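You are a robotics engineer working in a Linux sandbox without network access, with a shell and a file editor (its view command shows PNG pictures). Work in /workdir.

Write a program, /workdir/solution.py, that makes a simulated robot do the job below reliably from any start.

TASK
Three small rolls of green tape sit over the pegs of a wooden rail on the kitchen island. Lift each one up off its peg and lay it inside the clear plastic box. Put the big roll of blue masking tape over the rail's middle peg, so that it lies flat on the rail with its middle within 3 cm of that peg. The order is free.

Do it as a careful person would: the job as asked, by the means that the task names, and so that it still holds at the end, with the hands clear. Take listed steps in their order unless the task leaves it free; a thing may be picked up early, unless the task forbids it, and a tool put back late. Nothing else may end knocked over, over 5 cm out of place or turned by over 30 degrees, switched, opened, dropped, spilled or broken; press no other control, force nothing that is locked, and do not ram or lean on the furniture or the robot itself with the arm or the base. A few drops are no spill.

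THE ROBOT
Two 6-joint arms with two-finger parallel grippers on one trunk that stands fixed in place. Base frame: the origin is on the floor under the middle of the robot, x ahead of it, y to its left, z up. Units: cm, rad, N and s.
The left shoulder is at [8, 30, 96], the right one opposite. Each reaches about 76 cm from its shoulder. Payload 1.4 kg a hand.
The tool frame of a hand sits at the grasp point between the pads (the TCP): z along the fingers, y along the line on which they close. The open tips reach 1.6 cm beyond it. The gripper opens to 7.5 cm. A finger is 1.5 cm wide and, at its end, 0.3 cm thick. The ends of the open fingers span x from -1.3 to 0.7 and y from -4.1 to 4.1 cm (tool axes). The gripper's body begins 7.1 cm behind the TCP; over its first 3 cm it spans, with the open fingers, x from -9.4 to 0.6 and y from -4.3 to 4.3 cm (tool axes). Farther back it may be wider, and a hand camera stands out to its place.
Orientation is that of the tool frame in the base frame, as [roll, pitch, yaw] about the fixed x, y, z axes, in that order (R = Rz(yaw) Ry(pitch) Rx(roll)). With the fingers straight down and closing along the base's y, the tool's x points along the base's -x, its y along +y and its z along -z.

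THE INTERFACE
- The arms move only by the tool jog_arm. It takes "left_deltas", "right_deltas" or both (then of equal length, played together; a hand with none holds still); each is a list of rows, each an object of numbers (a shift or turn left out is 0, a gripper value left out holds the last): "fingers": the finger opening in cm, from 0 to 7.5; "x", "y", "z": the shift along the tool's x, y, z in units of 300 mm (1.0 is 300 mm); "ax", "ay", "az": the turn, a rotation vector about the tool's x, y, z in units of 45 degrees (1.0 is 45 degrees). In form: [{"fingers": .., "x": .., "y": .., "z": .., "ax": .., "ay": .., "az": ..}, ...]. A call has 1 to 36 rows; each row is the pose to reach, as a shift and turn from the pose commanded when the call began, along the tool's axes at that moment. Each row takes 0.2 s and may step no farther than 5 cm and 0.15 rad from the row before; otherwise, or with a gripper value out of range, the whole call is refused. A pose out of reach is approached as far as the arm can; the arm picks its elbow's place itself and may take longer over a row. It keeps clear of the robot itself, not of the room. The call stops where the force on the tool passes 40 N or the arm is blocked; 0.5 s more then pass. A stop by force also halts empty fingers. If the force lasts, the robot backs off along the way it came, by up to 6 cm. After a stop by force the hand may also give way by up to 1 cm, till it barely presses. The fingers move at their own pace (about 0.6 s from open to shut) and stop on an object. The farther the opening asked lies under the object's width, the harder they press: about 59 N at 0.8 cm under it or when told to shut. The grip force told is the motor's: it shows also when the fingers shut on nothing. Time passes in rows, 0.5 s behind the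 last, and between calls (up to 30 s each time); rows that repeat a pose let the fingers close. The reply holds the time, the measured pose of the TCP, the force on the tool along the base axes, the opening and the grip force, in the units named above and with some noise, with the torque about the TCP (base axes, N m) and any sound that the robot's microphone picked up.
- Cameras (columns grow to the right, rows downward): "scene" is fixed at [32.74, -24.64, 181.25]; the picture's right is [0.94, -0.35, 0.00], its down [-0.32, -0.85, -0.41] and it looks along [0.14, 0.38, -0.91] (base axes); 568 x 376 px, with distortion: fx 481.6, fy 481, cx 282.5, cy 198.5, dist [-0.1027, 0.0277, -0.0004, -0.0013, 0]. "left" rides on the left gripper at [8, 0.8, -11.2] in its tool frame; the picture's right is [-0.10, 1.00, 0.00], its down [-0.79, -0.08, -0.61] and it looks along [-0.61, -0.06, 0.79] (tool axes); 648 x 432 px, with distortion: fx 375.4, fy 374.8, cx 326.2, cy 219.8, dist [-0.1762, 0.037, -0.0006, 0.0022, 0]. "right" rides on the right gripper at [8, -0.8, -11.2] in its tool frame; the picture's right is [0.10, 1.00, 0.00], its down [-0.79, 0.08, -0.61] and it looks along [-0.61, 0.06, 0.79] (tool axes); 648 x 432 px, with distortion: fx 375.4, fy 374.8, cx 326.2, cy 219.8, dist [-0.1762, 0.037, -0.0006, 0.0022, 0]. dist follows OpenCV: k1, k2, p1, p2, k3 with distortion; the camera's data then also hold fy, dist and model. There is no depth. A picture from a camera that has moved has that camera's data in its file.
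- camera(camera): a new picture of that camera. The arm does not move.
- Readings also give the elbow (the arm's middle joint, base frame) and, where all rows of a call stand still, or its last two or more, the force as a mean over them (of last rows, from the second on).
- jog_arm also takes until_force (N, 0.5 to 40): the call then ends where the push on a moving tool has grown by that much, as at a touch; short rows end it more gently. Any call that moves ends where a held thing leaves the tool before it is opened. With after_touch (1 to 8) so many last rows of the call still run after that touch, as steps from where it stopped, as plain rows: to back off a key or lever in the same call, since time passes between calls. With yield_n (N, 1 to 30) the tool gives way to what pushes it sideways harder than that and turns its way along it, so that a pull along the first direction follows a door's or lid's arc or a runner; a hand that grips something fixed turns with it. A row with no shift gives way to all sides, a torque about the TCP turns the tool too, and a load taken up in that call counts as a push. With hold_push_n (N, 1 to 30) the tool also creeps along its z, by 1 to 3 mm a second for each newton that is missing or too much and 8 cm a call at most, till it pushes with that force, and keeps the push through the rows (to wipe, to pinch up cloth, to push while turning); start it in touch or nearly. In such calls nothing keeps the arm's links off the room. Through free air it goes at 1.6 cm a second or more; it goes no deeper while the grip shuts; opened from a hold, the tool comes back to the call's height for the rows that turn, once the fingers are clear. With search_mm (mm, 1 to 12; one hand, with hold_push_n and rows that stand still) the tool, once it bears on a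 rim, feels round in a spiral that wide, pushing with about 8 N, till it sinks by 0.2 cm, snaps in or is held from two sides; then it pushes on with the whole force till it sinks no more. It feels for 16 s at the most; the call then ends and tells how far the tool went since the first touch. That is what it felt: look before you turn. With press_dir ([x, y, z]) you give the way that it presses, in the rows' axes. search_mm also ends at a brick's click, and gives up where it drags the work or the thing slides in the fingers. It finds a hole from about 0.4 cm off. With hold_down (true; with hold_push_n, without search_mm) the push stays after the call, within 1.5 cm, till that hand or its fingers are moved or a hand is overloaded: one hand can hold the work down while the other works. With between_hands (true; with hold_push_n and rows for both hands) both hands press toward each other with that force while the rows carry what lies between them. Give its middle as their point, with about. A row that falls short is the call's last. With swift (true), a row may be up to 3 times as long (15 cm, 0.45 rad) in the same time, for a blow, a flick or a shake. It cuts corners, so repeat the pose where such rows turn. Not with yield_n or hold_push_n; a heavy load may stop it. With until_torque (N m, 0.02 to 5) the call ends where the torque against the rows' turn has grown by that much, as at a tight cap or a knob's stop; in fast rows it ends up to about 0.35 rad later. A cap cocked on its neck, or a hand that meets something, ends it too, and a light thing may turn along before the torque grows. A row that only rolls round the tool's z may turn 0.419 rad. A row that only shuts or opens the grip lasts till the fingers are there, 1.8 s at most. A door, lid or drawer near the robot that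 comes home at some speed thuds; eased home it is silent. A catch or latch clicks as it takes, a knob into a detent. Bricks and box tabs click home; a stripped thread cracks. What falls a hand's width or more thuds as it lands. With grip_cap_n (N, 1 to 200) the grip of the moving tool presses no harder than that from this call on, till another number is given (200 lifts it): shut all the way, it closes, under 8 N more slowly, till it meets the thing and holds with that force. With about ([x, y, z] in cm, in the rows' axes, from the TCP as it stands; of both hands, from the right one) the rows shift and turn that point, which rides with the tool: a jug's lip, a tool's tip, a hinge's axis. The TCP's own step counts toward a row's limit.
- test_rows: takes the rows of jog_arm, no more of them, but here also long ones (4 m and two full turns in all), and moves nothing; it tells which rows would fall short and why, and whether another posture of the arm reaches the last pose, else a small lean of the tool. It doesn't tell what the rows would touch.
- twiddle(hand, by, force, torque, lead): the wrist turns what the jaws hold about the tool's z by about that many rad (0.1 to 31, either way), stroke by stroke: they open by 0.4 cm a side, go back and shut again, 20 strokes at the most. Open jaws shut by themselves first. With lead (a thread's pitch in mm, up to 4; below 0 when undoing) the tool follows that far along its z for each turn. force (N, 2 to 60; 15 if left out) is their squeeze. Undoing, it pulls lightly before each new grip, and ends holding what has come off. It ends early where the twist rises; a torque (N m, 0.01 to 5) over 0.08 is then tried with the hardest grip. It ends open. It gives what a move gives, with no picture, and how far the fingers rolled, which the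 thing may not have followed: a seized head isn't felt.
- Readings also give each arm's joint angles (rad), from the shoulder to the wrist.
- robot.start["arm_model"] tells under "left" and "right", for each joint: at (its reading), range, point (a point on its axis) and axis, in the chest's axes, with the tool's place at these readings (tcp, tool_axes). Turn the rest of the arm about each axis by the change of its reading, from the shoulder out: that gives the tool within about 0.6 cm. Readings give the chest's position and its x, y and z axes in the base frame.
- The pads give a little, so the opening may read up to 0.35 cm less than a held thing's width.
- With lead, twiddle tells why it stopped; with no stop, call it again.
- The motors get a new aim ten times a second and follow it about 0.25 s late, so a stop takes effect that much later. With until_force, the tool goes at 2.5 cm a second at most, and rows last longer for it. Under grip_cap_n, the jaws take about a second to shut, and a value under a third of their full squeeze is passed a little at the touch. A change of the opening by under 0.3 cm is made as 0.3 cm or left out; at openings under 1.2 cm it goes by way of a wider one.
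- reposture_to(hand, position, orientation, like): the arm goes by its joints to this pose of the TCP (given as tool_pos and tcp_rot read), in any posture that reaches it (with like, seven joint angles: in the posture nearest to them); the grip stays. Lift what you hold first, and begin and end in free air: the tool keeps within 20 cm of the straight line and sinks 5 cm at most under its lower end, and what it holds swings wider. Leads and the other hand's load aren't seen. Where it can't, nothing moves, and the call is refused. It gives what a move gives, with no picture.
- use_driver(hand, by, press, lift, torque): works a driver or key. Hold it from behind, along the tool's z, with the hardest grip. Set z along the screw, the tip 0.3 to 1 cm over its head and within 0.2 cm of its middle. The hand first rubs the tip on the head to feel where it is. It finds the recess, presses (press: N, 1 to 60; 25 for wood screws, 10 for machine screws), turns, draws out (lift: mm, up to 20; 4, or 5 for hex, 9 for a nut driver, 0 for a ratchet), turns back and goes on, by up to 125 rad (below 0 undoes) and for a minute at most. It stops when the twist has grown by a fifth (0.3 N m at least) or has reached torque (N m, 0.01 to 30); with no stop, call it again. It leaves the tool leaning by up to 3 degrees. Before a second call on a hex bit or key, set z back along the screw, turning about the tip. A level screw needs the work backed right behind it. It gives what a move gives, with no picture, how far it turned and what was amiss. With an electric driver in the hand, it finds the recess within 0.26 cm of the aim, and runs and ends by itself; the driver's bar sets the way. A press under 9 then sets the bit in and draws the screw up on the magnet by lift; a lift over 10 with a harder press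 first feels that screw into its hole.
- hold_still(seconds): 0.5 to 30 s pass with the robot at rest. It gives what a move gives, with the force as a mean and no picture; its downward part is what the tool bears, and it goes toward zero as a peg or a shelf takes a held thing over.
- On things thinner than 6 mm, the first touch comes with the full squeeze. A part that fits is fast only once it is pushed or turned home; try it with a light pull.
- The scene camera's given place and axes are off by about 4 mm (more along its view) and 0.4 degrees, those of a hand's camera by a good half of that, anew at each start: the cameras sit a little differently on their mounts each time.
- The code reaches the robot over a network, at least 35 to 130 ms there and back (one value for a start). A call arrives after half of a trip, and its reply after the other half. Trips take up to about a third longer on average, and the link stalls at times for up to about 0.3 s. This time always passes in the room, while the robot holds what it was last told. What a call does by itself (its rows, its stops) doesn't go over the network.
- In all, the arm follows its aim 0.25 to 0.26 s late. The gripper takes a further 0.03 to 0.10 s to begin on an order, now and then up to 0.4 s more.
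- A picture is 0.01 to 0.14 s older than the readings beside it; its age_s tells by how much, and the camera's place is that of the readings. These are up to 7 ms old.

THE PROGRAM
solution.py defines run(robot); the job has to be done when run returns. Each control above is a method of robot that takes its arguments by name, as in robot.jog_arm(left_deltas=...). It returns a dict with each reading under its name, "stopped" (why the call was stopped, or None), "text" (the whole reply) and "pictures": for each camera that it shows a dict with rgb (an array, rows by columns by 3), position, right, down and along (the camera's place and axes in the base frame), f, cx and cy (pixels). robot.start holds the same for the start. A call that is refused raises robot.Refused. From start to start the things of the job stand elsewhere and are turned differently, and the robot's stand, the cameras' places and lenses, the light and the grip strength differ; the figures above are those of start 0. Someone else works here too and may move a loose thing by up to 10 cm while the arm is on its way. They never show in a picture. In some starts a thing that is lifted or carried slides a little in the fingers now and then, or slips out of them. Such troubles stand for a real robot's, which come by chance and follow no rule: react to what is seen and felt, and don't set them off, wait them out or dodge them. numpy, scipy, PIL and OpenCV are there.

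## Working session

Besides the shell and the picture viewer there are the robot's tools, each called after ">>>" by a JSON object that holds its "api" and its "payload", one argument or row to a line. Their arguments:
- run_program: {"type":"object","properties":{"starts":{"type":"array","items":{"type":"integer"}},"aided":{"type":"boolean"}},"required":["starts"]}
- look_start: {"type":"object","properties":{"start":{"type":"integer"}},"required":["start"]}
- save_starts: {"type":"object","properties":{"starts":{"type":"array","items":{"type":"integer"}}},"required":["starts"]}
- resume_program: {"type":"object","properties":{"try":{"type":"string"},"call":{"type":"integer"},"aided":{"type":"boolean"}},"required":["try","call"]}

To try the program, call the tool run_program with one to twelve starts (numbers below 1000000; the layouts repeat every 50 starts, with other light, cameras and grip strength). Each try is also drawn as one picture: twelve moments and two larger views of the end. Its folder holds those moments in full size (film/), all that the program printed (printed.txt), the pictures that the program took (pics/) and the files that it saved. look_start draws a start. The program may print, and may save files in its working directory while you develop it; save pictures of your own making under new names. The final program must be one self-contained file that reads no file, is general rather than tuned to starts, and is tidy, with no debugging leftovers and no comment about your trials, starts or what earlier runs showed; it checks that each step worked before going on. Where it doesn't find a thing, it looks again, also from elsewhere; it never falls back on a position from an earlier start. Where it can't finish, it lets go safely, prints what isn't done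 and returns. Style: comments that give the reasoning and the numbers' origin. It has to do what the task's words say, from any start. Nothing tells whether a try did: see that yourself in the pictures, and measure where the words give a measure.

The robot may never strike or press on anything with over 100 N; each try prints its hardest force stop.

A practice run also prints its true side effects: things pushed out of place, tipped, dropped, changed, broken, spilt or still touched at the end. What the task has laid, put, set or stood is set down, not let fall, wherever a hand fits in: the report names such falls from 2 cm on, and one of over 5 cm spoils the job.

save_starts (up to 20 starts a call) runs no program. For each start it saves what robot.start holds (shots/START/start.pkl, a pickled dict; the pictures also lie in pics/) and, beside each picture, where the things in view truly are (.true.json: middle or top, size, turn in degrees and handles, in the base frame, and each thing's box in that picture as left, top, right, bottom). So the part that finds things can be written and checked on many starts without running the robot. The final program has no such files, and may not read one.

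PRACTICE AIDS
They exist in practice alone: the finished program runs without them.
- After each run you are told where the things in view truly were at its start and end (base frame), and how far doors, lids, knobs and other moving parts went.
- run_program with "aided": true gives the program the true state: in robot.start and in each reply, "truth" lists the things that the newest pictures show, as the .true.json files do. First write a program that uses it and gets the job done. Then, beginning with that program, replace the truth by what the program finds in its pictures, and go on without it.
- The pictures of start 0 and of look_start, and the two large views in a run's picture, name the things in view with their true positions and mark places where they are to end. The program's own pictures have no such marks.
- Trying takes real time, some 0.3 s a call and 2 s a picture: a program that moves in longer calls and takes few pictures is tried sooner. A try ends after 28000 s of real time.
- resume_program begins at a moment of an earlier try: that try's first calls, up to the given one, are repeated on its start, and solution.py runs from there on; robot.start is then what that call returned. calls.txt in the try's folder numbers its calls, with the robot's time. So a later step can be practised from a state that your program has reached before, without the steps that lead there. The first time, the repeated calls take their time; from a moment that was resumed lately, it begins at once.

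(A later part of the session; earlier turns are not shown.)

```bash
cd /workdir; cat > dev/mont.py <<'E'
import sys,cv2,numpy as np,glob,os
def mont(files,out,cols=3,w=648,h=432):
    ims=[]
    for f in files:
        im=cv2.resize(cv2.imread(f),(w,h),interpolation=cv2.INTER_AREA); cv2.putText(im,os.path.basename(f)[:-4],(5,20),0,0.6,(0,0,255),2); ims.append(im)
    while len(ims)%cols: ims.append(ims[0]*0)
    cv2.imwrite(out,np.vstack([np.hstack(ims[i:i+cols]) for i in range(0,len(ims),cols)]))
if __name__=='__main__':
    d=sys.argv[1]; fs=[]
    for a in sys.argv[4:]: fs+=sorted(glob.glob(f'{d}/pics/{a}*.png'))
    w=int(sys.argv[3])
    mont(fs,'/workdir/out/m.png',int(sys.argv[2]),w,w*2//3)
E
python3 dev/mont.py runs/006_start0 3 560 009 012 034 037 038 041
```

```text
(no output)
```

View /workdir/out/m.png

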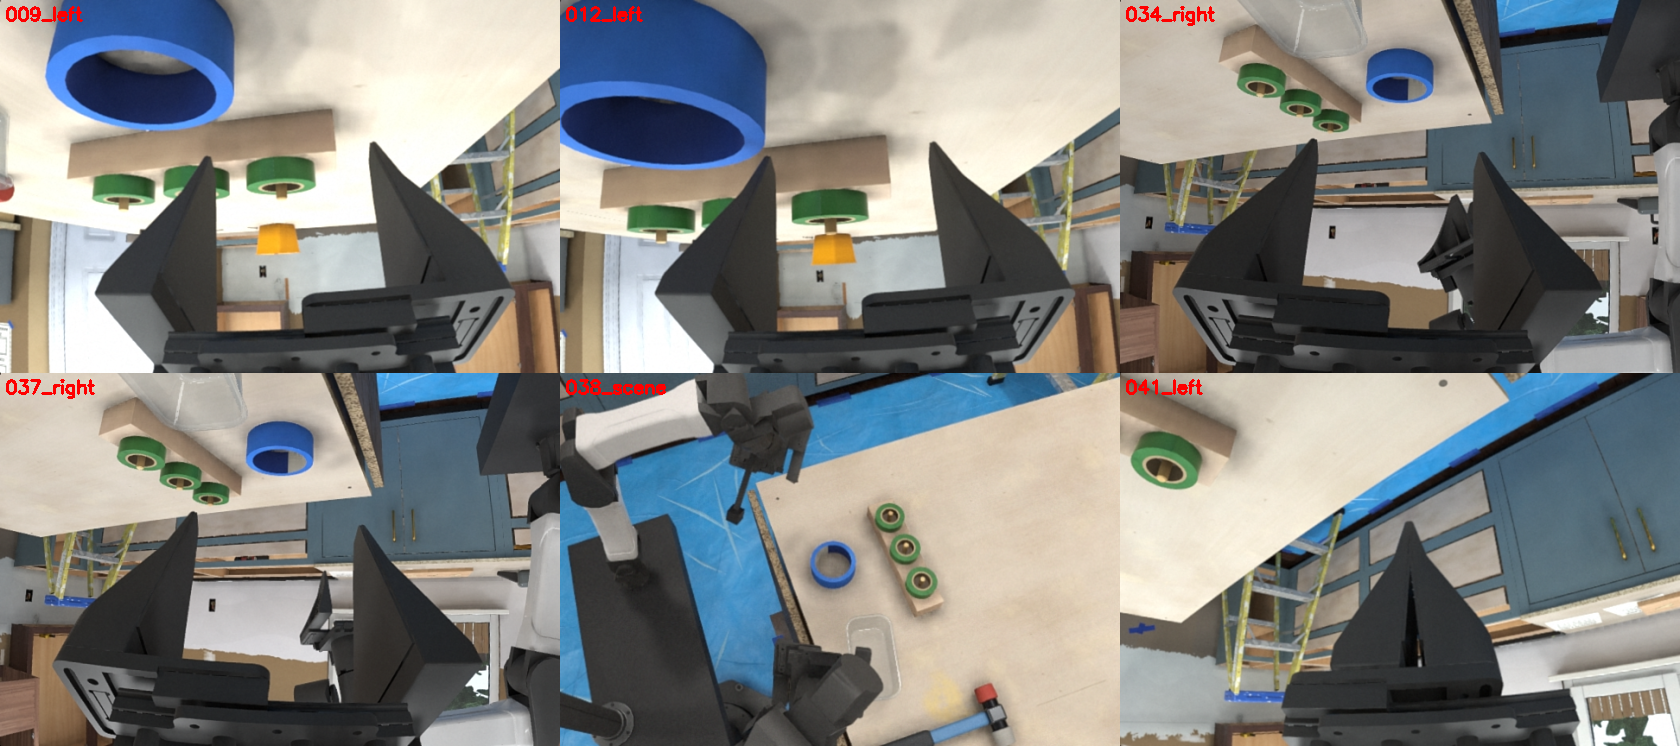

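```bash
cd /workdir; cat > dev/x_core.py <<'E'
import numpy as np, cv2, pickle
from scipy.spatial.transform import Rotation as Rot
def rotv(v): return cv2.Rodrigues(np.asarray(v,float))[0]
def logr(R): return Rot.from_matrix(R).as_rotvec()
def orient(az,th):
    az,th=np.radians([az,th])
    z=np.array([np.sin(th)*np.cos(az),np.sin(th)*np.sin(az),-np.cos(th)]); y=np.array([-np.sin(az),np.cos(az),0])
    return np.column_stack([np.cross(y,z),y,z])
LOG=[]
class Arm:
    def __init__(s,robot,h):
        s.robot,s.h=robot,h
        m=robot.start['arm_model'][h]; chest=np.array(robot.start['chest position'])
        s.idx=idx=[i for i in range(7) if np.linalg.norm(m['axis'][i])>0.5]
        s.q0=np.array(m['at'])[idx]; s.rng=np.array(m['range'])[idx]+[0.04,-0.04]; s.rng[2,0]=0.35
        s.pt=np.array(m['point'])[idx]+chest; s.ax=np.array(m['axis'])[idx]
        s.ax/=np.linalg.norm(s.ax,axis=1)[:,None]
        s.p0=np.array(m['tcp'])+chest; s.R0=np.array(m['tool_axes']).T
        s.read(robot.start); s.cmd=(s.p,s.R)
    def read(s,r):
        h=s.h; s.p=np.array(r[h+'_tool_pos']); s.R=Rot.from_euler('xyz',r[h+'_tcp_rot']).as_matrix(); s.q=np.array(r[h+'_joint angles'])[s.idx]; s.last=r
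    def fk(s,q):
        R=np.eye(3);t=np.zeros(3);P=[];A=[]
        for a,p,d in zip(s.ax,s.pt,q-s.q0):
            P.append(R@p+t);A.append(R@a)
            Q=rotv(a*d); t=t+R@(p-Q@p); R=R@Q
        return R@s.p0+t,R@s.R0,np.array(P),np.array(A)
    def ik(s,p,R,n=40):
        q=np.array([0,1.0,1.0,0.5,1.57,0.]); az=np.arctan2(p[1]-s.pt[0,1],p[0]-s.pt[0,0]); q[0]=az*s.ax[0,2]
        for i in range(n):
            pp,RR,P,A=s.fk(q)
            e=np.r_[p-pp,20*logr(R@RR.T)]
            if np.linalg.norm(e)<0.02: return q
            J=np.vstack([np.cross(A,pp-P).T,20*A.T])
            dq=np.linalg.solve(J.T@J+0.5*np.eye(6),J.T@e)
            dq*=min(1,0.4/np.abs(dq).max())
            q=np.clip(q+dq,s.rng[:,0],s.rng[:,1])
    def play(s,poses,fingers=None,say='',**kw):
        p0,R0=s.cmd; rows=[]
        for p,R in poses:
            r=dict(zip(('x','y','z'),map(float,R0.T@(p-p0)/30))); r.update(zip(('ax','ay','az'),map(float,logr(R0.T@R)/(np.pi/4))))
            if fingers is not None: r['fingers']=float(fingers)
            rows.append(r)
        r=s.robot.jog_arm(**{s.h+'_deltas':rows},**kw); s.read(r); LOG.append(('jog',s.h,poses[-1],r))
        p,R=poses[-1]
        short='out of reach' in r['text']
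        s.cmd=(s.p,s.R) if (r['stopped'] or short) else (p,R)
        print(s.h[0],say,'cmd',p.round(2),'err',(s.p-p).round(2),np.degrees(logr(s.R@R.T)).round(1),'F',r[s.h+'_contact_force'],'gap',r[s.h+'_finger_gap'],r[s.h+'_finger_force'],r['stopped'] or '','SHORT' if short else '',r['t'])
        return r
    def line(s,p,R=None,step=3.,hold=1,**kw):
        p0,R0=s.cmd; R=R0 if R is None else R; p=np.array(p,float); w=logr(R0.T@R)
        n=int(max(1,np.ceil(np.linalg.norm(p-p0)/step),np.ceil(np.linalg.norm(w)/0.12)))
        return s.play([(p0+(p-p0)*t,R0@rotv(w*t)) for t in list(np.arange(1,n+1)/n)+[1]*hold],**kw)
    def swing(s,p,R,**kw):
        p=np.array(p,float); q1=s.ik(p,R)
        if q1 is None: print('NO IK',p); return
        q0=s.q; pa,Ra=s.fk(q0)[:2]; dp=s.cmd[0]-pa; dw=logr(s.cmd[1]@Ra.T)
        for n in range(2,36):
            ps=[s.cmd]
            for t in np.arange(1,n+1)/n:
                t=0.5*t+0.5*(3*t*t-2*t**3)
                a,B=s.fk(q0+(q1-q0)*t)[:2]; ps.append((a+dp*(1-t),rotv(dw*(1-t))@B))
            if all(np.linalg.norm(a[0]-b[0])<4 and np.linalg.norm(logr(a[1].T@b[1]))<0.13 for a,b in zip(ps,ps[1:])): break
        return s.play(ps[1:]+[ps[-1]],**kw)
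    def cam(s,c=None):
        r=s.robot.camera(camera=c or s.h); LOG.append(('cam',c or s.h,(s.p,s.R,s.q),r)); print('  pic',len(LOG)-1,c or s.h); return r
E
cat > dev/x2.py <<'E'
def run(robot):
    try: main(robot)
    finally: pickle.dump([robot.start]+LOG,open('log.pkl','wb'))
def main(robot):
    L,R=Arm(robot,'left'),Arm(robot,'right')
    for a in (L,R): a.line([*a.p[:2],102])
    T=robot.start['truth']; g=lambda n:[np.array(x['centre']) for x in T if x['name']==n and 'centre' in x]
    rail=g('dowelled rail')[0]; box=g('food box')[0]; blue=g('masking tape roll')[0]
    def view(a,c,back,up,th,daz=0):
        az=np.degrees(np.arctan2(c[1]-a.pt[0,1],c[0]-a.pt[0,0]))+daz; u=np.array([np.cos(np.radians(az)),np.sin(np.radians(az)),0])
        for t in range(th,70,3):
            if a.ik(c-back*u+[0,0,up],orient(az,t)) is not None: break
        a.swing(c-back*u+[0,0,up],orient(az,t),say=f'th{t} az{az:.0f}'); a.cam()
    for a,c in ((L,rail+[0,0,3]),(R,rail+[0,-8,3])):
        home=(a.p.copy(),a.R.copy())
        view(a,c,14,12,15); view(a,c,10,10,20); view(a,c,6,8,25); view(a,c,3,7,42);view(a,c,2,4.5,42);view(a,c,2,4.5,50);view(a,c,6,8,35,20);view(a,c,6,8,35,-20)
        view(a,box,8,12,15);view(a,box,4,8,20);view(a,box,0,7,20)
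        view(a,blue,6,10,15);view(a,blue,2,7,25)
        a.swing(home[0]+[0,0,3],orient(0,15)); a.cam('scene')
    L.swing([48,14,108],orient(0,30))
    R.swing([42,-8,112],orient(80,42)); R.cam()
    R.swing([42,-8,112],orient(80,52)); R.cam()
    L.swing([48,14,108],orient(-30,30)); R.cam()
    L.swing([45,14,108],orient(60,35)); R.cam()
    L.swing([45,10,108],orient(-80,35)); R.cam()
    pass
E
cat dev/x_core.py dev/x2.py > solution.py
```

```text
(no output)
```

>>> {"api": "run_program", "payload": {
  "starts": [0,20],
  "aided": true
}}

```text
start 0: the program ran to its end; ended at 64 s after 67 calls; force stops 0; side effects: none; picture: runs/007_start0/film.png
truly, at the start (base frame, cm): insulating tape middle [62.0, 19.8, 93.5], turned -90.0 degrees; food box top [47.1, -6.8, 89.2], turned -104.0 degrees; insulating tape middle [62.0, 3.8, 93.5], turned -90.0 degrees; insulating tape middle [62.0, 11.8, 93.5], turned -90.0 degrees; masking tape roll middle [47.3, 15.0, 90.6], turned 176.0 degrees; dowelled rail middle [62.0, 11.8, 90.7], turned -90.0 degrees; food box middle [47.1, -6.8, 91.8], turned -104.0 degrees; soft-face mallet middle [50.6, -23.9, 90.6], turned -3.0 degrees; dowel 1 middle [62.0, 19.8, 93.8], slid to 0.0 (shut -0.1, open 1.5); dowel 2 middle [62.0, 11.8, 93.8], slid to 0.0 (shut -0.1, open 1.5); dowel 3 middle [62.0, 3.8, 93.8], slid to 0.0 (shut -0.1, open 1.5)
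truly, at the end (base frame, cm): insulating tape middle [62.0, 19.8, 93.5], turned -90.0 degrees; insulating tape middle [62.0, 3.8, 93.5], turned -90.0 degrees; insulating tape middle [62.0, 11.8, 93.5], turned -90.0 degrees; masking tape roll middle [47.3, 15.0, 90.6], turned 176.0 degrees; dowelled rail middle [62.0, 11.8, 90.7], turned -90.0 degrees; dowel 2 middle [62.0, 11.8, 93.8], slid to 0.0 (shut -0.1, open 1.5); food box middle [47.1, -6.8, 91.8], turned -104.0 degrees; dowel 1 middle [62.0, 19.8, 93.8], slid to 0.0 (shut -0.1, open 1.5); dowel 3 middle [62.0, 3.8, 93.8], slid to 0.0 (shut -0.1, open 1.5); soft-face mallet middle [50.6, -23.9, 90.6], turned -3.0 degrees
truly, parts that move: dowel 1 slides from -1 (shut) to 15 (open) mm: 0 at the start, 0 to 0 on the way, 0 at the end; dowel 2 slides from -1 (shut) to 15 (open) mm: 0 at the start, 0 to 0 on the way, 0 at the end; dowel 3 slides from -1 (shut) to 15 (open) mm: 0 at the start, 0 to 0 on the way, 0 at the end
.1   30.21 104.8 ] err [ 0.24 -0.01  0.04] [ 0.3 -0.2 -0. ] F [3.1, -1.2, 2.3] gap 7.49 0.0   28.1
  pic 29 scene
r th33 az31 cmd [ 50.01  -3.44 105.69] err [ 0.02 -0.1  -0.14] [ 0.1  0.1 -0.4] F [-3.0, -2.2, -3.3] gap 7.49 0.0   31.1
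  pic 31 right
r th38 az31 cmd [ 53.44  -1.37 103.7 ] err [-0.13 -0.18  0.94] [ 0.5 -0.7 -0.2] F [-1.1, -0.6, 1.0] gap 7.49 0.1   32.4
  pic 33 right
r th43 az31 cmd [ 56.86   0.7  101.7 ] err [-0.11 -0.14  0.3 ] [ 0.1  0.  -0.2] F [4.2, 3.6, 2.1] gap 7.49 0.0   33.7
  pic 35 right
r th48 az31 cmd [ 59.43   2.25 100.7 ] err [-0.04 -0.07  0.28] [ 0.2 -0.1 -0.2] F [0.7, 0.5, 0.6] gap 7.49 0.1   35.0
  pic 37 right
r th48 az31 cmd [60.28  2.76 98.2 ] err [-0.07 -0.06  0.52] [ 0.3 -0.2 -0.3] F [3.0, 2.3, 2.4] gap 7.49 0.1   36.3
  pic 39 right
r th50 az31 cmd [60.28  2.76 98.19] err [-0.09 -0.06 -1.3 ] [-0.8  1.5 -0.1] F [6.3, 4.0, 0.7] gap 7.49 0.1   37.6
  pic 41 right
r th47 az51 cmd [ 58.22  -0.88 101.69] err [ 0.08  0.23 -0.7 ] [ 0.1  0.4 -0.3] F [4.3, 1.5, 0.6] gap 7.49 0.0   39.3
  pic 43 right
r th47 az11 cmd [ 56.1    2.63 101.69] err [ 0.02 -0.01 -0.03] [-0.   0.2  0.6] F [-2.0, -2.1, -1.4] gap 7.49 0.0   41.6
  pic 45 right
r th15 az29 cmd [ 40.13 -10.74 103.79] err [ 0.28  0.19 -0.26] [-0.2 -0.1 -0.1] F [4.7, 2.3, 3.2] gap 7.49 0.1   43.9
  pic 47 right
r th20 az29 cmd [43.62 -8.77 99.8 ] err [-0.2   0.06  0.21] [ 0.2 -0.2 -0.1] F [-5.6, -2.5, -1.3] gap 7.49 0.0   45.2
  pic 49 right
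r th20 az29 cmd [47.1 -6.8 98.8] err [-0.21  0.09  0.29] [ 0.3 -0.5 -0.1] F [-5.0, -2.9, -3.9] gap 7.49 0.1   46.5
  pic 51 right
r th33 az47 cmd [ 43.24  10.58 100.6 ] err [-0.1   0.06  0.41] [ 0.4 -0.1 -0. ] F [-2.1, -2.1, -0.7] gap 7.49 0.0   48.6
  pic 53 right
r th40 az47 cmd [45.95 13.53 97.6 ] err [-0.18  0.02 -0.55] [-0.5  0.7 -0.2] F [0.9, 1.2, 0.4] gap 7.49 0.1   49.9
  pic 55 right
r  cmd [ 29.73 -24.8  104.71] err [0.31 0.22 0.08] [-0.  -0.4  0.4] F [2.1, 1.7, 2.1] gap 7.49 0.1   53.8
  pic 57 scene
l  cmd [ 48.  14. 108.] err [-0.25  0.26  0.37] [-0.3  0.2 -0.2] F [-1.5, 1.9, -0.7] gap 7.49 0.0   56.3
r  cmd [ 42.  -8. 112.] err [-0.01 -0.22  0.21] [-0.2 -0.  -0.8] F [-7.3, -1.6, -6.8] gap 7.49 0.0   60.1
  pic 60 right
r  cmd [ 42.  -8. 112.] err [ 0.18 -0.   -0.26] [-0.5  0.   0. ] F [4.5, -0.3, 3.7] gap 7.49 0.1   61.4
  pic 62 right
l  cmd [ 48.  14. 108.] err [ 0.04 -0.08 -0.37] [0.4 0.6 0. ] F [2.0, -1.6, 1.0] gap 7.49 0.1   63.5
  pic 64 right
NO IK [ 45.  14. 108.]
  pic 65 right
NO IK [ 45.  10. 108.]
  pic 66 right

start 20: the program ran to its end; ended at 69 s after 67 calls; force stops 0; side effects: none; picture: runs/007_start20/film.png
truly, at the start (base frame, cm): insulating tape middle [62.0, 16.9, 93.5], turned -90.0 degrees; food box top [45.5, -3.5, 89.2], turned 130.0 degrees; insulating tape middle [62.0, 0.9, 93.5], turned -90.0 degrees; insulating tape middle [62.0, 8.9, 93.5], turned -90.0 degrees; masking tape roll middle [46.4, 16.4, 90.6], turned -127.0 degrees; dowelled rail middle [62.0, 8.9, 90.7], turned -90.0 degrees; soft-face mallet middle [50.5, -27.6, 90.6], turned 0.0 degrees; dowel 1 middle [62.0, 16.9, 93.8], slid to 0.0 (shut -0.1, open 1.5); food box middle [45.5, -3.5, 91.8], turned 130.0 degrees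; dowel 2 middle [62.0, 8.9, 93.8], slid to 0.0 (shut -0.1, open 1.5); dowel 3 middle [62.0, 0.9, 93.8], slid to 0.0 (shut -0.1, open 1.5)
truly, at the end (base frame, cm): insulating tape middle [62.0, 16.9, 93.5], turned -90.0 degrees; insulating tape middle [62.0, 0.9, 93.5], turned -90.0 degrees; insulating tape middle [62.0, 8.9, 93.5], turned -90.0 degrees; masking tape roll middle [46.4, 16.4, 90.6], turned -127.0 degrees; dowelled rail middle [62.0, 8.9, 90.7], turned -90.0 degrees; dowel 1 middle [62.0, 16.9, 93.8], slid to 0.0 (shut -0.1, open 1.5); dowel 2 middle [62.0, 8.9, 93.8], slid to 0.0 (shut -0.1, open 1.5); food box middle [45.5, -3.5, 91.8], turned 130.0 degrees; dowel 3 middle [62.0, 0.9, 93.8], slid to 0.0 (shut -0.1, open 1.5); soft-face mallet middle [50.5, -27.6, 90.6], turned 0.0 degrees
truly, parts that move: dowel 1 slides from -1 (shut) to 15 (open) mm: 0 at the start, 0 to 0 on the way, 0 at the end; dowel 2 slides from -1 (shut) to 15 (open) mm: 0 at the start, 0 to 0 on the way, 0 at the end; dowel 3 slides from -1 (shut) to 15 (open) mm: 0 at the start, 0 to 0 on the way, 0 at the end
2] [ 0.  -0.3 -0.3] F [1.5, -1.7, 0.8] gap 7.51 0.1   29.4
  pic 29 scene
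r th30 az29 cmd [ 49.74  -5.86 105.7 ] err [ 0.01 -0.01 -0.36] [-0.   0.4  0. ] F [2.4, 1.1, 0.6] gap 7.51 0.0   33.1
  pic 31 right
r th35 az29 cmd [ 53.24  -3.93 103.7 ] err [ 0.02 -0.03  0.11] [0.1 0.1 0. ] F [2.6, 1.5, 1.7] gap 7.51 0.0   34.5
  pic 33 right
r th40 az29 cmd [ 56.74  -2.   101.7 ] err [-0.09 -0.02  0.49] [ 0.3 -0.2 -0.1] F [-2.4, -2.1, -0.8] gap 7.51 0.0   36.0
  pic 35 right
r th45 az29 cmd [ 59.37  -0.55 100.7 ] err [-0.08 -0.03 -0.19] [ 0.   0.3 -0.1] F [6.8, 2.5, 1.8] gap 7.51 0.2   37.6
  pic 37 right
r th45 az29 cmd [ 6.024e+01 -7.000e-02  9.820e+01] err [-0.09 -0.07  0.63] [ 0.3 -0.3 -0.1] F [0.2, 0.3, 1.2] gap 7.51 0.1   39.0
  pic 39 right
r th50 az29 cmd [ 6.024e+01 -7.000e-02  9.820e+01] err [ 0.06 -0.02 -0.59] [-0.2  0.6 -0. ] F [7.3, 4.0, 2.5] gap 7.51 0.1   40.4
  pic 41 right
r th44 az49 cmd [ 58.04  -3.63 101.69] err [-0.11  0.08  0.31] [ 0.1 -0.3 -0.3] F [-5.9, -3.1, -3.1] gap 7.51 0.0   42.2
  pic 43 right
r th44 az9 cmd [ 5.6060e+01 -3.0000e-02  1.0169e+02] err [ 0.03 -0.07  0.03] [0.2 0.2 0.3] F [8.7, 5.2, 4.8] gap 7.51 0.0   44.7
  pic 45 right
r th15 az34 cmd [ 38.85  -7.96 103.79] err [ 0.2   0.16 -0.29] [-0.1  0.  -0.3] F [-0.2, 1.3, -0.8] gap 7.51 0.0   47.1
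  pic 47 right
r th20 az34 cmd [42.18 -5.73 99.8 ] err [-0.02  0.03  0.76] [ 0.3 -0.5 -0.1] F [-1.4, -0.7, 0.9] gap 7.51 0.0   48.5
  pic 49 right
r th20 az34 cmd [45.5 -3.5 98.8] err [-0.07  0.07  0.42] [ 0.3 -0.5 -0.1] F [-6.5, -3.6, -2.9] gap 7.51 0.0   50.0
  pic 51 right
r th36 az49 cmd [ 42.46  11.87 100.6 ] err [-0.17 -0.1   0.36] [ 0.1  0.3 -0.1] F [-4.9, -6.2, -2.6] gap 7.51 0.1   52.0
  pic 53 right
r th40 az49 cmd [45.09 14.89 97.6 ] err [-0.09 -0.03  0.52] [ 0.4 -0.1 -0.1] F [3.3, 4.1, 1.6] gap 7.51 0.1   53.5
  pic 55 right
r  cmd [ 29.15 -37.45 104.85] err [ 0.23 -0.01 -0.03] [-0.2 -0.2 -0. ] F [2.3, -1.1, 2.1] gap 7.51 0.1   58.7
  pic 57 scene
l  cmd [ 48.  14. 108.] err [-0.09  0.21  0.25] [-0.4 -0.1 -0. ] F [-6.4, 3.3, -4.5] gap 7.51 0.1   61.3
r  cmd [ 42.  -8. 112.] err [ 0.03 -0.21  0.21] [-0.3 -0.3 -0.3] F [-8.0, -3.4, -7.8] gap 7.51 0.1   65.2
  pic 60 right
r  cmd [ 42.  -8. 112.] err [ 0.11  0.02 -0.19] [-0.5 -0.1  0.2] F [0.8, 0.8, 0.3] gap 7.51 0.1   66.6
  pic 62 right
l  cmd [ 48.  14. 108.] err [ 0.02 -0.13 -0.48] [0.3 0.5 0.3] F [1.6, -2.2, 0.0] gap 7.51 0.1   68.8
  pic 64 right
NO IK [ 45.  14. 108.]
  pic 65 right
NO IK [ 45.  10. 108.]
  pic 66 right
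```

```bash
cd /workdir; ls runs/007_start0/pics/*.png | xargs -n1 basename | tr '\n' ' '; python3 - <<'E'
import sys,glob; sys.path.insert(0,'dev')
from mont import mont
f=sorted(glob.glob('runs/007_start0/pics/*.png'))[3:]
mont([f[i] for i in (1,4,8,9,10,12,19,23,30)],'out/m.png',3,600,400)
E
```

```text
000_left.png 000_right.png 000_scene.png 005_left.png 007_left.png 009_left.png 011_left.png 014_left.png 016_left.png 018_left.png 021_left.png 023_left.png 025_left.png 028_left.png 030_left.png 032_left.png 035_scene.png 037_right.png 039_right.png 042_right.png 044_right.png 046_right.png 048_right.png 051_right.png 053_right.png 055_right.png 058_right.png 060_right.png 062_right.png 064_right.png 067_scene.png 071_right.png 073_right.png 075_right.png 076_right.png 077_right.png 
```

View /workdir/out/m.png

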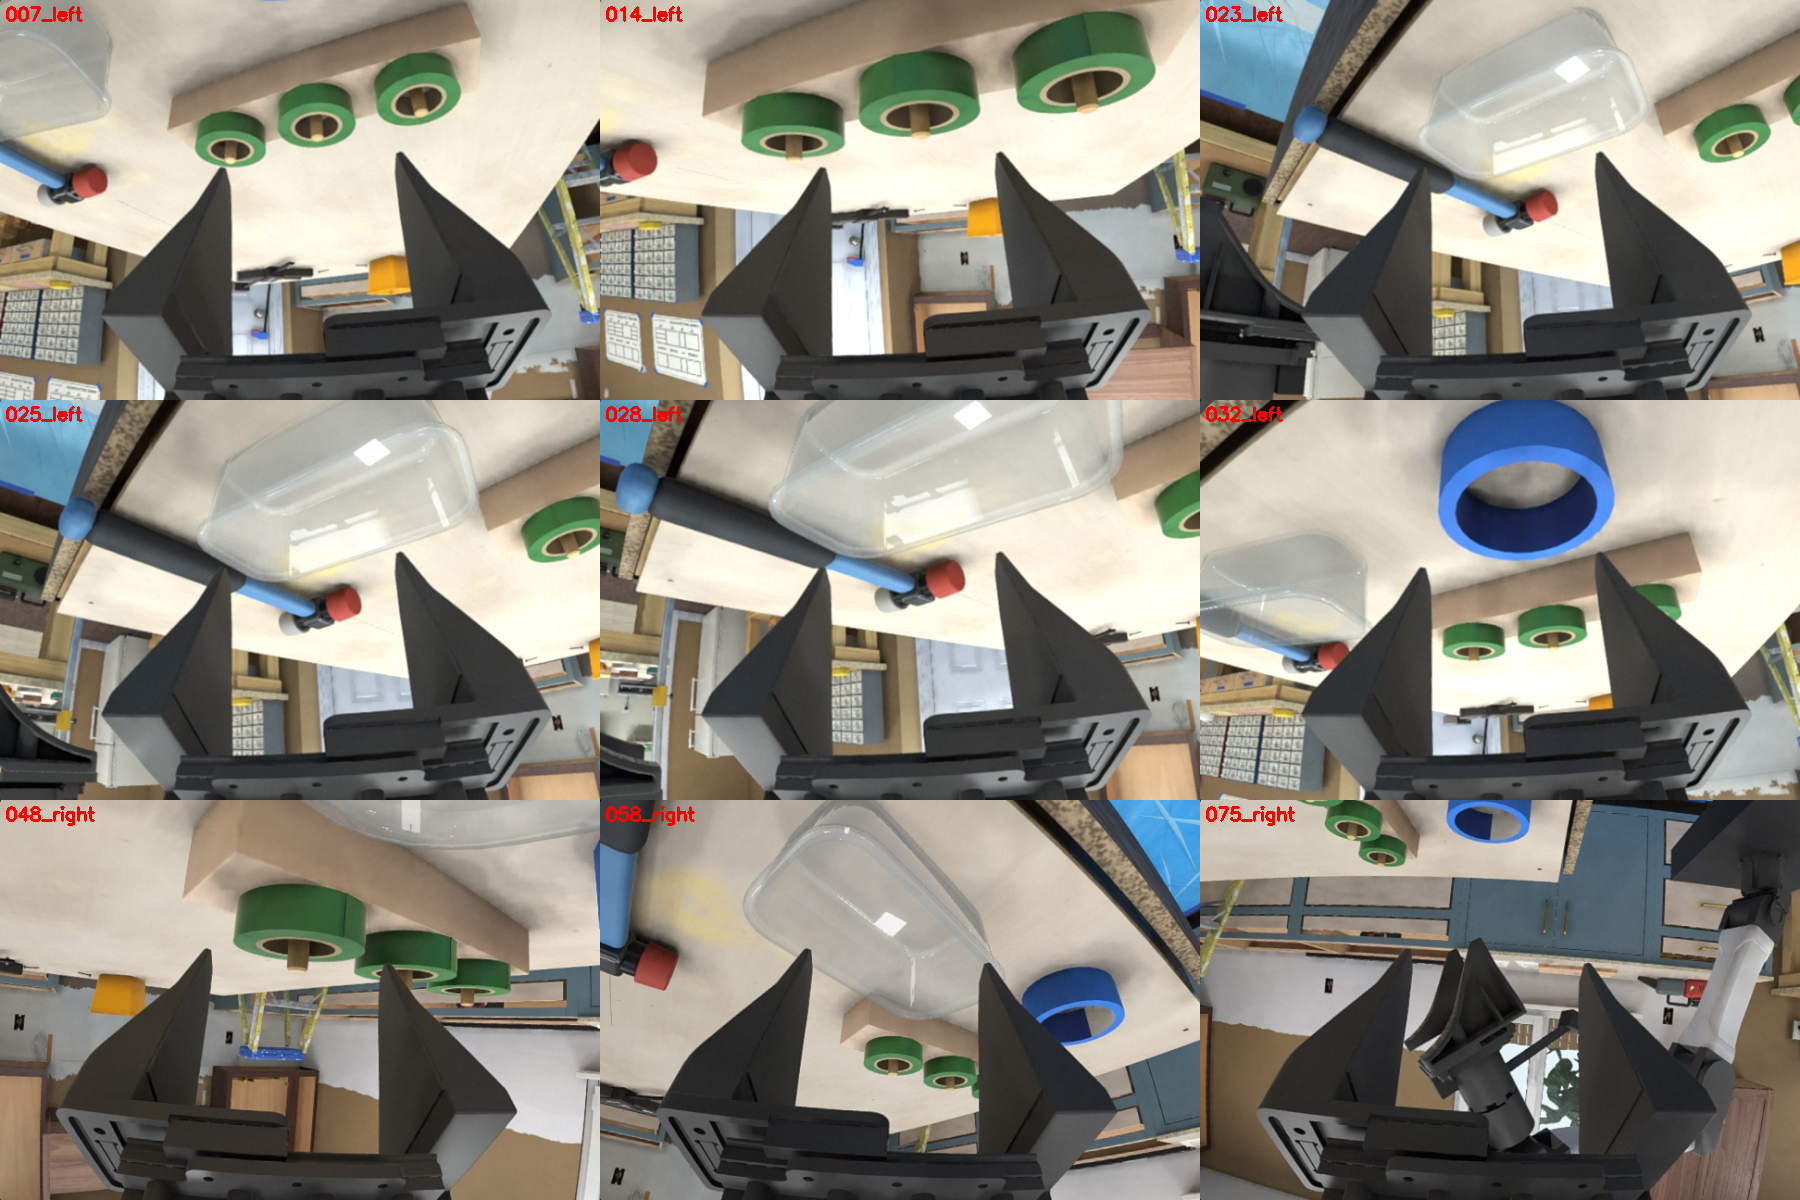

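```bash
cd /workdir; cat > dev/cam.py <<'E'
import numpy as np, cv2
class View:
    def __init__(s,p):
        s.rgb=p['rgb']; s.C=np.array(p['position'],float); R=np.array([p['right'],p['down'],p['along']],float)
        u,_,vt=np.linalg.svd(R); s.R=u@vt
        s.f=np.array([p['f'],p.get('fy',p['f'])]); s.c=np.array([p['cx'],p['cy']]); s.d=np.array(p.get('dist',np.zeros(5)),float)
    def pix(s,X):
        n=X[...,:2]/np.maximum(X[...,2:],1e-3); x,y=n[...,0],n[...,1]; r2=x*x+y*y; k1,k2,p1,p2,k3=s.d
        g=1+r2*(k1+r2*(k2+r2*k3))
        return np.stack([x*g+2*p1*x*y+p2*(r2+2*x*x),y*g+p1*(r2+2*y*y)+2*p2*x*y],-1)*s.f+s.c
    def project(s,P): return s.pix((np.asarray(P,float)-s.C)@s.R.T)
    def rays(s,uv):
        K=np.array([[s.f[0],0,s.c[0]],[0,s.f[1],s.c[1]],[0,0,1]])
        n=cv2.undistortPointsIter(np.asarray(uv,float).reshape(-1,1,2),K,s.d,None,None,(3,30,1e-8)).reshape(-1,2)
        return np.c_[n,np.ones(len(n))]@s.R
E
python3 - <<'E'
import sys,pickle; sys.path.insert(0,'dev')
from cam import *; from x_core import *
log=pickle.load(open('runs/007_start0/log.pkl','rb'))
outs=[]
for k in (62,64):
    e=log[k+1]; v=View(e[3]['pictures']['right'])
    last=[x for x in log[1:k+1] if x[0]=='jog'][-1][3]
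    p=np.array(last['left_tool_pos']); R=Rot.from_euler('xyz',last['left_tcp_rot']).as_matrix()
    # rectify on the plane of the near finger
    s=30; xs=np.arange(-13,13,1/s); zs=np.arange(-20,4,1/s)
    X,Z=np.meshgrid(xs,zs)
    P=p+X[...,None]*R[:,0]+Z[...,None]*R[:,2]-4*R[:,1]
    uv=v.project(P).astype('f4'); im=cv2.remap(v.rgb[:,:,::-1],uv[...,0],uv[...,1],cv2.INTER_CUBIC)
    im=(255*(im/255.)**0.55).astype('u1').copy()
    for x in range(-12,13,2):
        for z in range(-20,4,2): cv2.circle(im,(int((x+13)*s),int((z+20)*s)),4 if x==z==0 else 1,(0,0,255),-1)
    outs.append(im); print((v.C-p)@R)
cv2.imwrite('out/m.png',np.hstack(outs))
E
```

```text
[  4.06474378 -35.90772022  -6.91893679]
[-12.26675057 -34.49193318   1.21654252]
```

View /workdir/out/m.png

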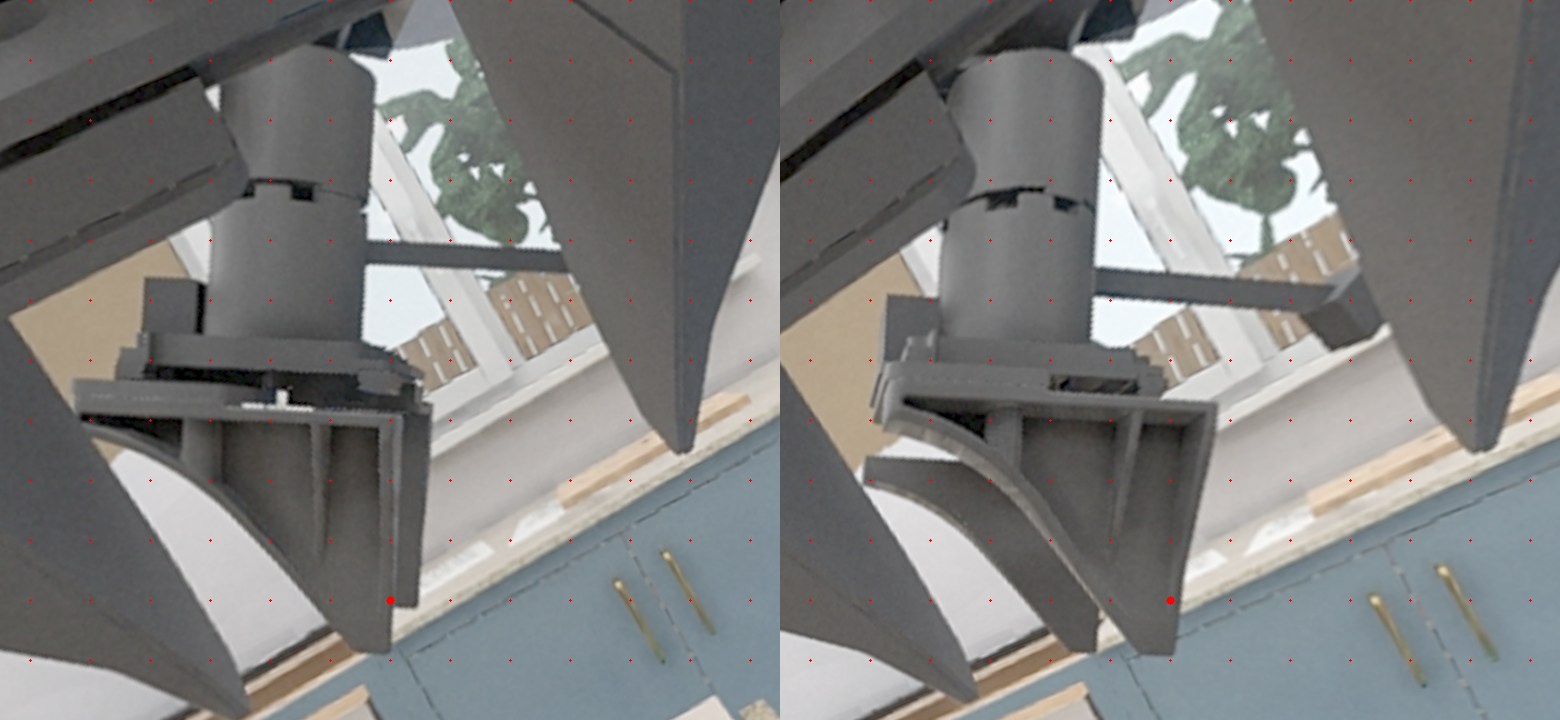

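```bash
cd /workdir; cat > dev/fit1.py <<'E'
import sys,pickle; sys.path.insert(0,'/workdir/dev')
from cam import *; from x_core import rotv,logr,Rot
from scipy.optimize import least_squares
from scipy.ndimage import map_coordinates
def sample(img,uv): return map_coordinates(img,[uv[...,1],uv[...,0]],order=1,cval=np.nan)
def tints(rgb):
    f=cv2.GaussianBlur(rgb.astype('f4'),(0,0),0.8); r,g,b=f[...,0],f[...,1],f[...,2]; s=r+g+b+40
    return (g-np.maximum(r,b))/s, (b-g*0.5-r*0.5)/s, f.max(2)
def outline(c,n,r,h,rin=None,N=48):
    v=-c; a=v@n; e1=v-a*n; d=np.linalg.norm(e1); e1/=d; e2=np.cross(n,e1)
    ph=(np.arange(N)+.5)*2*np.pi/N; U=np.outer(np.cos(ph),e1)+np.outer(np.sin(ph),e2); T=np.cross(n,U); side=np.cos(ph)>r/d
    P=[];Tn=[]
    for s in(1,-1):
        face=s*a>h; k=side!=face
        P.append(c+s*h*n+r*U[k]); Tn.append(T[k]*(s if face else -s))
        if face and rin: P.append(c+s*h*n+rin*U[::2]); Tn.append(-s*T[::2])
    if d>r:
        p0=np.arccos(r/d)
        for s in(1,-1):
            u=np.cos(p0)*e1+s*np.sin(p0)*e2
            P.append(c+r*u+np.outer(np.linspace(-.8,.8,5)*h,n)); Tn.append(np.tile(s*n,(5,1)))
    return np.vstack(P),np.vstack(Tn)
def normals(v,P,T):
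    uv=v.pix(P); t=v.pix(P+0.01*T)-uv; t/=np.linalg.norm(t,axis=1)[:,None]+1e-9
    return uv,np.c_[-t[:,1],t[:,0]]
def edges(v,img,uv,nr,w):
    s=np.arange(-w-2,w+2.1,0.5); pr=sample(img,uv[:,None]+s[None,:,None]*nr[:,None])
    g=np.nan_to_num(pr[:,:-4]-pr[:,4:]); sc=s[2:-2]
    k=np.argmax(g*(1-0.3*(sc/(w+1))**2),1); k=np.clip(k,1,len(sc)-2); i=np.arange(len(k))
    a,b,c=g[i,k-1],g[i,k],g[i,k+1]; off=sc[k]+0.5*np.clip((a-c)/(2*(a-2*b+c)-1e-9),-1,1)
    return uv+off[:,None]*nr,b
if __name__=='__main__':
  for run in sys.argv[1:]:
    log=pickle.load(open(run+'/log.pkl','rb')); T=log[0]['truth']
    G=[np.array(x['centre'][:2]+[93.55]) for x in T if x['name']=='insulating tape']; B=[np.array(x['centre']) for x in T if x['name']=='masking tape roll'][0]
    ims=[]
    for k,e in enumerate(log[1:]):
        if e[0]!='cam' or e[1]=='scene' or k>57: continue
        v=View(e[3]['pictures'][e[1]]); gr,bl,val=tints(v.rgb); p,R,q=e[2]
        objs=[(g,3.1,.95,1.95,gr) for g in G]+[(B,4.45,1.8,None,bl)]
        def cam(x): # rotation about the TCP, then shift
            Q=rotv(x[:3]); return v.R@Q.T, p+Q@(v.C-p)+x[3:]
        best=None
        for a in np.radians(np.arange(-8,8.1,1)):
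          for b in np.radians(np.arange(-8,8.1,1)):
           for c_ in np.radians([-4,0,4]):
            x=np.r_[R@[a,b,c_],0,0,0]; Rc,C=cam(x); s=0
            for c,r,h,ri,im in objs:
                if (Rc@(c-C))[2]<5: continue
                uv,nr=normals(v,*outline(Rc@(c-C),Rc[:,2],r,h,None,12)); s+=np.nansum(sample(im,uv-6*nr)-sample(im,uv+6*nr))
            if best is None or s>best[0]: best=(s,x)
        x=best[1]
        for w in (20,12,6,3,3):
            Rc,C=cam(x); W=[];E=[];Nn=[]
            for c,r,h,ri,im in objs:
                if (Rc@(c-C))[2]<5: continue
                P,Tn=outline(Rc@(c-C),Rc[:,2],r,h,ri); uv,nr=normals(v,P,Tn); ee,st=edges(v,im,uv,nr,w)
                ok=(st>0.03)&(sample(val,ee+4*nr)>70)
                W.append(P[ok]@Rc+C);E.append(ee[ok]);Nn.append(nr[ok])
            W,E,Nn=map(np.vstack,(W,E,Nn))
            def res(x):
                Rc,C=cam(x); return ((v.pix((W-C)@Rc.T)-E)*Nn).sum(1)
            x=least_squares(lambda x:np.r_[res(x),x[3:]*0.3],x,loss='cauchy',f_scale=max(1,w/4)).x
        print(k,e[1][0],'n',len(W),'mad %.2f'%np.median(abs(res(x))),'rot tool',np.degrees(R.T@x[:3]).round(1),'shift',x[3:].round(2),'q',q.round(2))
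        im=v.rgb[:,:,::-1].copy(); Rc,C=cam(x)
        for u in v.pix((W-C)@Rc.T): cv2.circle(im,tuple(np.round(u).astype(int)),1,(0,0,255),-1)
        ims.append(im[:260])
    cv2.imwrite('out/m.png',np.vstack([np.hstack(ims[i:i+2]) for i in (1,4,11)]))
E
python3 dev/fit1.py runs/007_start0 runs/007_start20
```

```text
3 l n 263 mad 0.89 rot tool [-0.8 -4.9 -0.6] shift [-1.57 -0.8   0.52] q [ 0.31  0.58  0.76  1.38  1.57 -0.  ]
5 l n 242 mad 0.86 rot tool [-0.9 -4.5 -0.8] shift [-1.58 -0.87  0.62] q [ 0.31  0.75  0.55  1.37  1.57 -0.  ]
7 l n 229 mad 0.79 rot tool [-0.7 -4.2 -0.6] shift [-1.63 -0.7   0.58] q [0.31 0.84 0.5  1.26 1.57 0.  ]
9 l n 109 mad 1.72 rot tool [ -4.5 -21.    4.6] shift [-4.14 -0.4  -3.75] q [0.31 0.65 0.98 0.77 1.57 0.  ]
11 l n 209 mad 0.65 rot tool [-0.3 -4.  -0.5] shift [-1.48 -0.68  0.86] q [0.31 0.69 1.01 0.72 1.57 0.  ]
13 l n 197 mad 0.60 rot tool [-0.3 -3.9 -0.4] shift [-1.49 -0.74  1.05] q [0.31 0.58 1.28 0.41 1.57 0.  ]
15 l n 236 mad 0.85 rot tool [ 1.3 -4.  -1.4] shift [-1.41 -0.97  0.75] q [0.4  0.77 0.66 1.14 1.81 0.36]
17 l n 205 mad 0.83 rot tool [-1.8 -3.6  0.5] shift [-1.58 -0.56  0.73] q [ 0.24  0.77  0.68  1.13  1.34 -0.35]
19 l n 95 mad 0.86 rot tool [-0.  -4.7  0.4] shift [-1.91 -0.66  0.21] q [ 0.73  0.69  0.69  1.35  1.56 -0.  ]
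21 l n 64 mad 0.41 rot tool [ 0.8 -2.5 -0.3] shift [-2.58 -0.79  1.58] q [0.73 0.79 0.64 1.24 1.57 0.  ]
23 l n 36 mad 0.22 rot tool [-18.8  -3.1 -28.5] shift [ 6.88 -8.27  0.72] q [0.73 0.9  0.52 1.16 1.57 0.  ]
25 l n 223 mad 0.81 rot tool [-0.5 -5.5 -0.3] shift [-0.63 -1.17 -0.29] q [0.35 0.36 1.28 1.23 1.58 0.  ]
27 l n 223 mad 0.80 rot tool [-0.7 -5.1 -0.9] shift [-0.69 -1.16  0.14] q [0.35 0.34 1.46 0.92 1.57 0.  ]
31 r n 262 mad 0.81 rot tool [ 0.6 -0.3 -0.2] shift [-1.14  0.17  0.43] q [0.54 0.78 0.47 1.32 1.57 0.  ]
33 r n 247 mad 0.55 rot tool [ 0.1 -0.4 -0.8] shift [-1.01 -0.1   0.36] q [0.54 0.83 0.47 1.16 1.57 0.  ]
35 r n 215 mad 0.59 rot tool [-0.1 -0.1 -0.9] shift [-0.87 -0.19  0.29] q [0.54 0.95 0.4  1.04 1.57 0.  ]
37 r n 199 mad 0.68 rot tool [-0.4  0.2 -1. ] shift [-0.69 -0.21  0.16] q [0.54 1.   0.39 0.9  1.57 0.  ]
39 r n 188 mad 0.56 rot tool [-0.4  0.5 -0.8] shift [-0.7  -0.25  0.11] q [0.54 1.01 0.49 0.8  1.57 0.  ]
41 r n 171 mad 0.56 rot tool [-0.5  0.4 -0.8] shift [-0.72 -0.31 -0.02] q [0.54 0.96 0.66 0.68 1.57 0.  ]
43 r n 209 mad 0.50 rot tool [-0.4  0.  -1.1] shift [-0.83 -0.38  0.3 ] q [ 0.44  0.91  0.55  0.92  1.25 -0.31]
45 r n 216 mad 0.53 rot tool [-0.2 -0.2 -0.9] shift [-0.8   0.01  0.03] q [0.64 0.91 0.52 0.94 1.88 0.31]
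47 r n 182 mad 0.64 rot tool [ 0.  -0.7  0.5] shift [-0.92  0.91  0.03] q [0.52 0.46 1.02 1.4  1.57 0.  ]
49 r n 176 mad 0.73 rot tool [ 0.3 -0.8  0.7] shift [-1.08  0.82  0.07] q [0.52 0.48 1.15 1.16 1.57 0.  ]
51 r n 176 mad 0.64 rot tool [ 1.2 -0.8  1.5] shift [-1.43  0.85  0.17] q [0.52 0.67 0.89 1.23 1.57 0.  ]
53 r n 226 mad 0.73 rot tool [ 1.2 -0.7 -0.5] shift [-0.39  0.7  -0.75] q [0.83 0.93 0.39 1.23 1.57 0.  ]
55 r n 187 mad 0.83 rot tool [ 0.9 -0.4 -0.7] shift [-0.22  0.43 -0.69] q [0.83 0.9  0.66 0.89 1.57 0.01]
3 l n 235 mad 0.82 rot tool [-0.8 -0.7 -0.2] shift [-0.54  0.34 -0.17] q [0.35 0.65 0.64 1.43 1.57 0.  ]
5 l n 225 mad 0.76 rot tool [-0.7 -0.1 -0.3] shift [-0.43  0.32  0.01] q [0.36 0.71 0.64 1.29 1.57 0.  ]
7 l n 218 mad 0.78 rot tool [-0.4 -0.1 -0. ] shift [-0.31  0.41 -0.1 ] q [0.36 0.78 0.64 1.14 1.57 0.  ]
9 l n 201 mad 0.68 rot tool [-0.3  0.3  0.1] shift [-0.23  0.39 -0.26] q [0.36 0.74 0.86 0.83 1.57 0.  ]
11 l n 196 mad 0.64 rot tool [-0.2  0.3  0.1] shift [-0.17  0.39 -0.16] q [0.36 0.74 0.9  0.75 1.57 0.  ]
13 l n 187 mad 0.44 rot tool [-0.2  0.5  0.1] shift [-0.16  0.42 -0.31] q [0.36 0.62 1.23 0.43 1.57 0.  ]
15 l n 236 mad 0.80 rot tool [-0.3 -0.1  0.1] shift [-0.32  0.37 -0.12] q [0.44 0.84 0.53 1.19 1.81 0.36]
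17 l n 200 mad 0.82 rot tool [0.  0.2 0. ] shift [-0.28  0.22 -0.06] q [ 0.28  0.86  0.51  1.21  1.33 -0.36]
19 l n 155 mad 0.81 rot tool [-0.1 -0.8  1. ] shift [-0.23  0.98 -0.61] q [ 0.7   0.65  0.74  1.45  1.56 -0.01]
21 l n 112 mad 0.72 rot tool [-0.2  0.8 -0. ] shift [-0.45  0.53  0.15] q [ 0.7   0.74  0.73  1.33  1.57 -0.  ]
23 l n 111 mad 0.66 rot tool [-0.7  0.7 -0.3] shift [-0.39  0.47 -0.05] q [0.7  0.82 0.65 1.22 1.57 0.  ]
25 l n 238 mad 0.68 rot tool [-0.5 -1.3 -0.1] shift [ 0.23 -0.09 -0.83] q [0.33 0.3  1.37 1.21 1.57 0.  ]
27 l n 202 mad 0.64 rot tool [-0.4 -0.8  0.1] shift [ 0.22 -0.03 -0.58] q [0.33 0.29 1.53 0.9  1.57 0.  ]
31 r n 246 mad 0.69 rot tool [1.9 0.5 1.3] shift [-1.11  0.35  0.31] q [ 0.5   0.79  0.44  1.39  1.57 -0.  ]
33 r n 236 mad 0.53 rot tool [0.8 0.4 0.7] shift [-0.76 -0.06  0.17] q [0.5  0.87 0.41 1.26 1.57 0.  ]
35 r n 233 mad 0.60 rot tool [0.3 0.5 0.5] shift [-0.49 -0.22  0.04] q [0.5  0.95 0.36 1.13 1.57 0.  ]
37 r n 195 mad 0.57 rot tool [0.3 0.5 0.4] shift [-0.4  -0.14 -0.21] q [0.5  0.98 0.43 0.95 1.57 0.  ]
39 r n 177 mad 0.56 rot tool [0.3 0.5 0.3] shift [-0.41 -0.14 -0.2 ] q [0.5  0.98 0.5  0.87 1.57 0.  ]
41 r n 166 mad 0.52 rot tool [0.2 0.6 0.3] shift [-0.46 -0.16 -0.33] q [0.5  0.84 0.86 0.58 1.57 0.  ]
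43 r n 218 mad 0.48 rot tool [0.1 0.6 0.4] shift [-0.64 -0.22  0.08] q [ 0.41  0.87  0.55  0.99  1.27 -0.33]
45 r n 219 mad 0.56 rot tool [0.7 0.4 0.4] shift [-0.43  0.   -0.21] q [0.6  0.88 0.54 1.   1.86 0.33]
47 r n 227 mad 0.81 rot tool [ 1.  -0.2  1.6] shift [-0.71  0.68 -0.29] q [0.59 0.48 1.   1.41 1.57 0.  ]
49 r n 224 mad 0.71 rot tool [ 0.8 -0.3  1.2] shift [-0.53  0.58 -0.34] q [0.59 0.5  1.1  1.18 1.57 0.  ]
51 r n 208 mad 0.70 rot tool [ 1.2 -0.2  1.7] shift [-0.67  0.61 -0.26] q [0.59 0.7  0.83 1.26 1.57 0.  ]
53 r n 192 mad 0.67 rot tool [2.5 0.3 0.9] shift [-0.12  0.7  -1.  ] q [0.85 0.81 0.64 1.06 1.57 0.  ]
55 r n 156 mad 0.66 rot tool [2.  0.2 0.8] shift [ 0.09  0.39 -0.99] q [0.86 0.93 0.58 0.93 1.57 0.  ]
```

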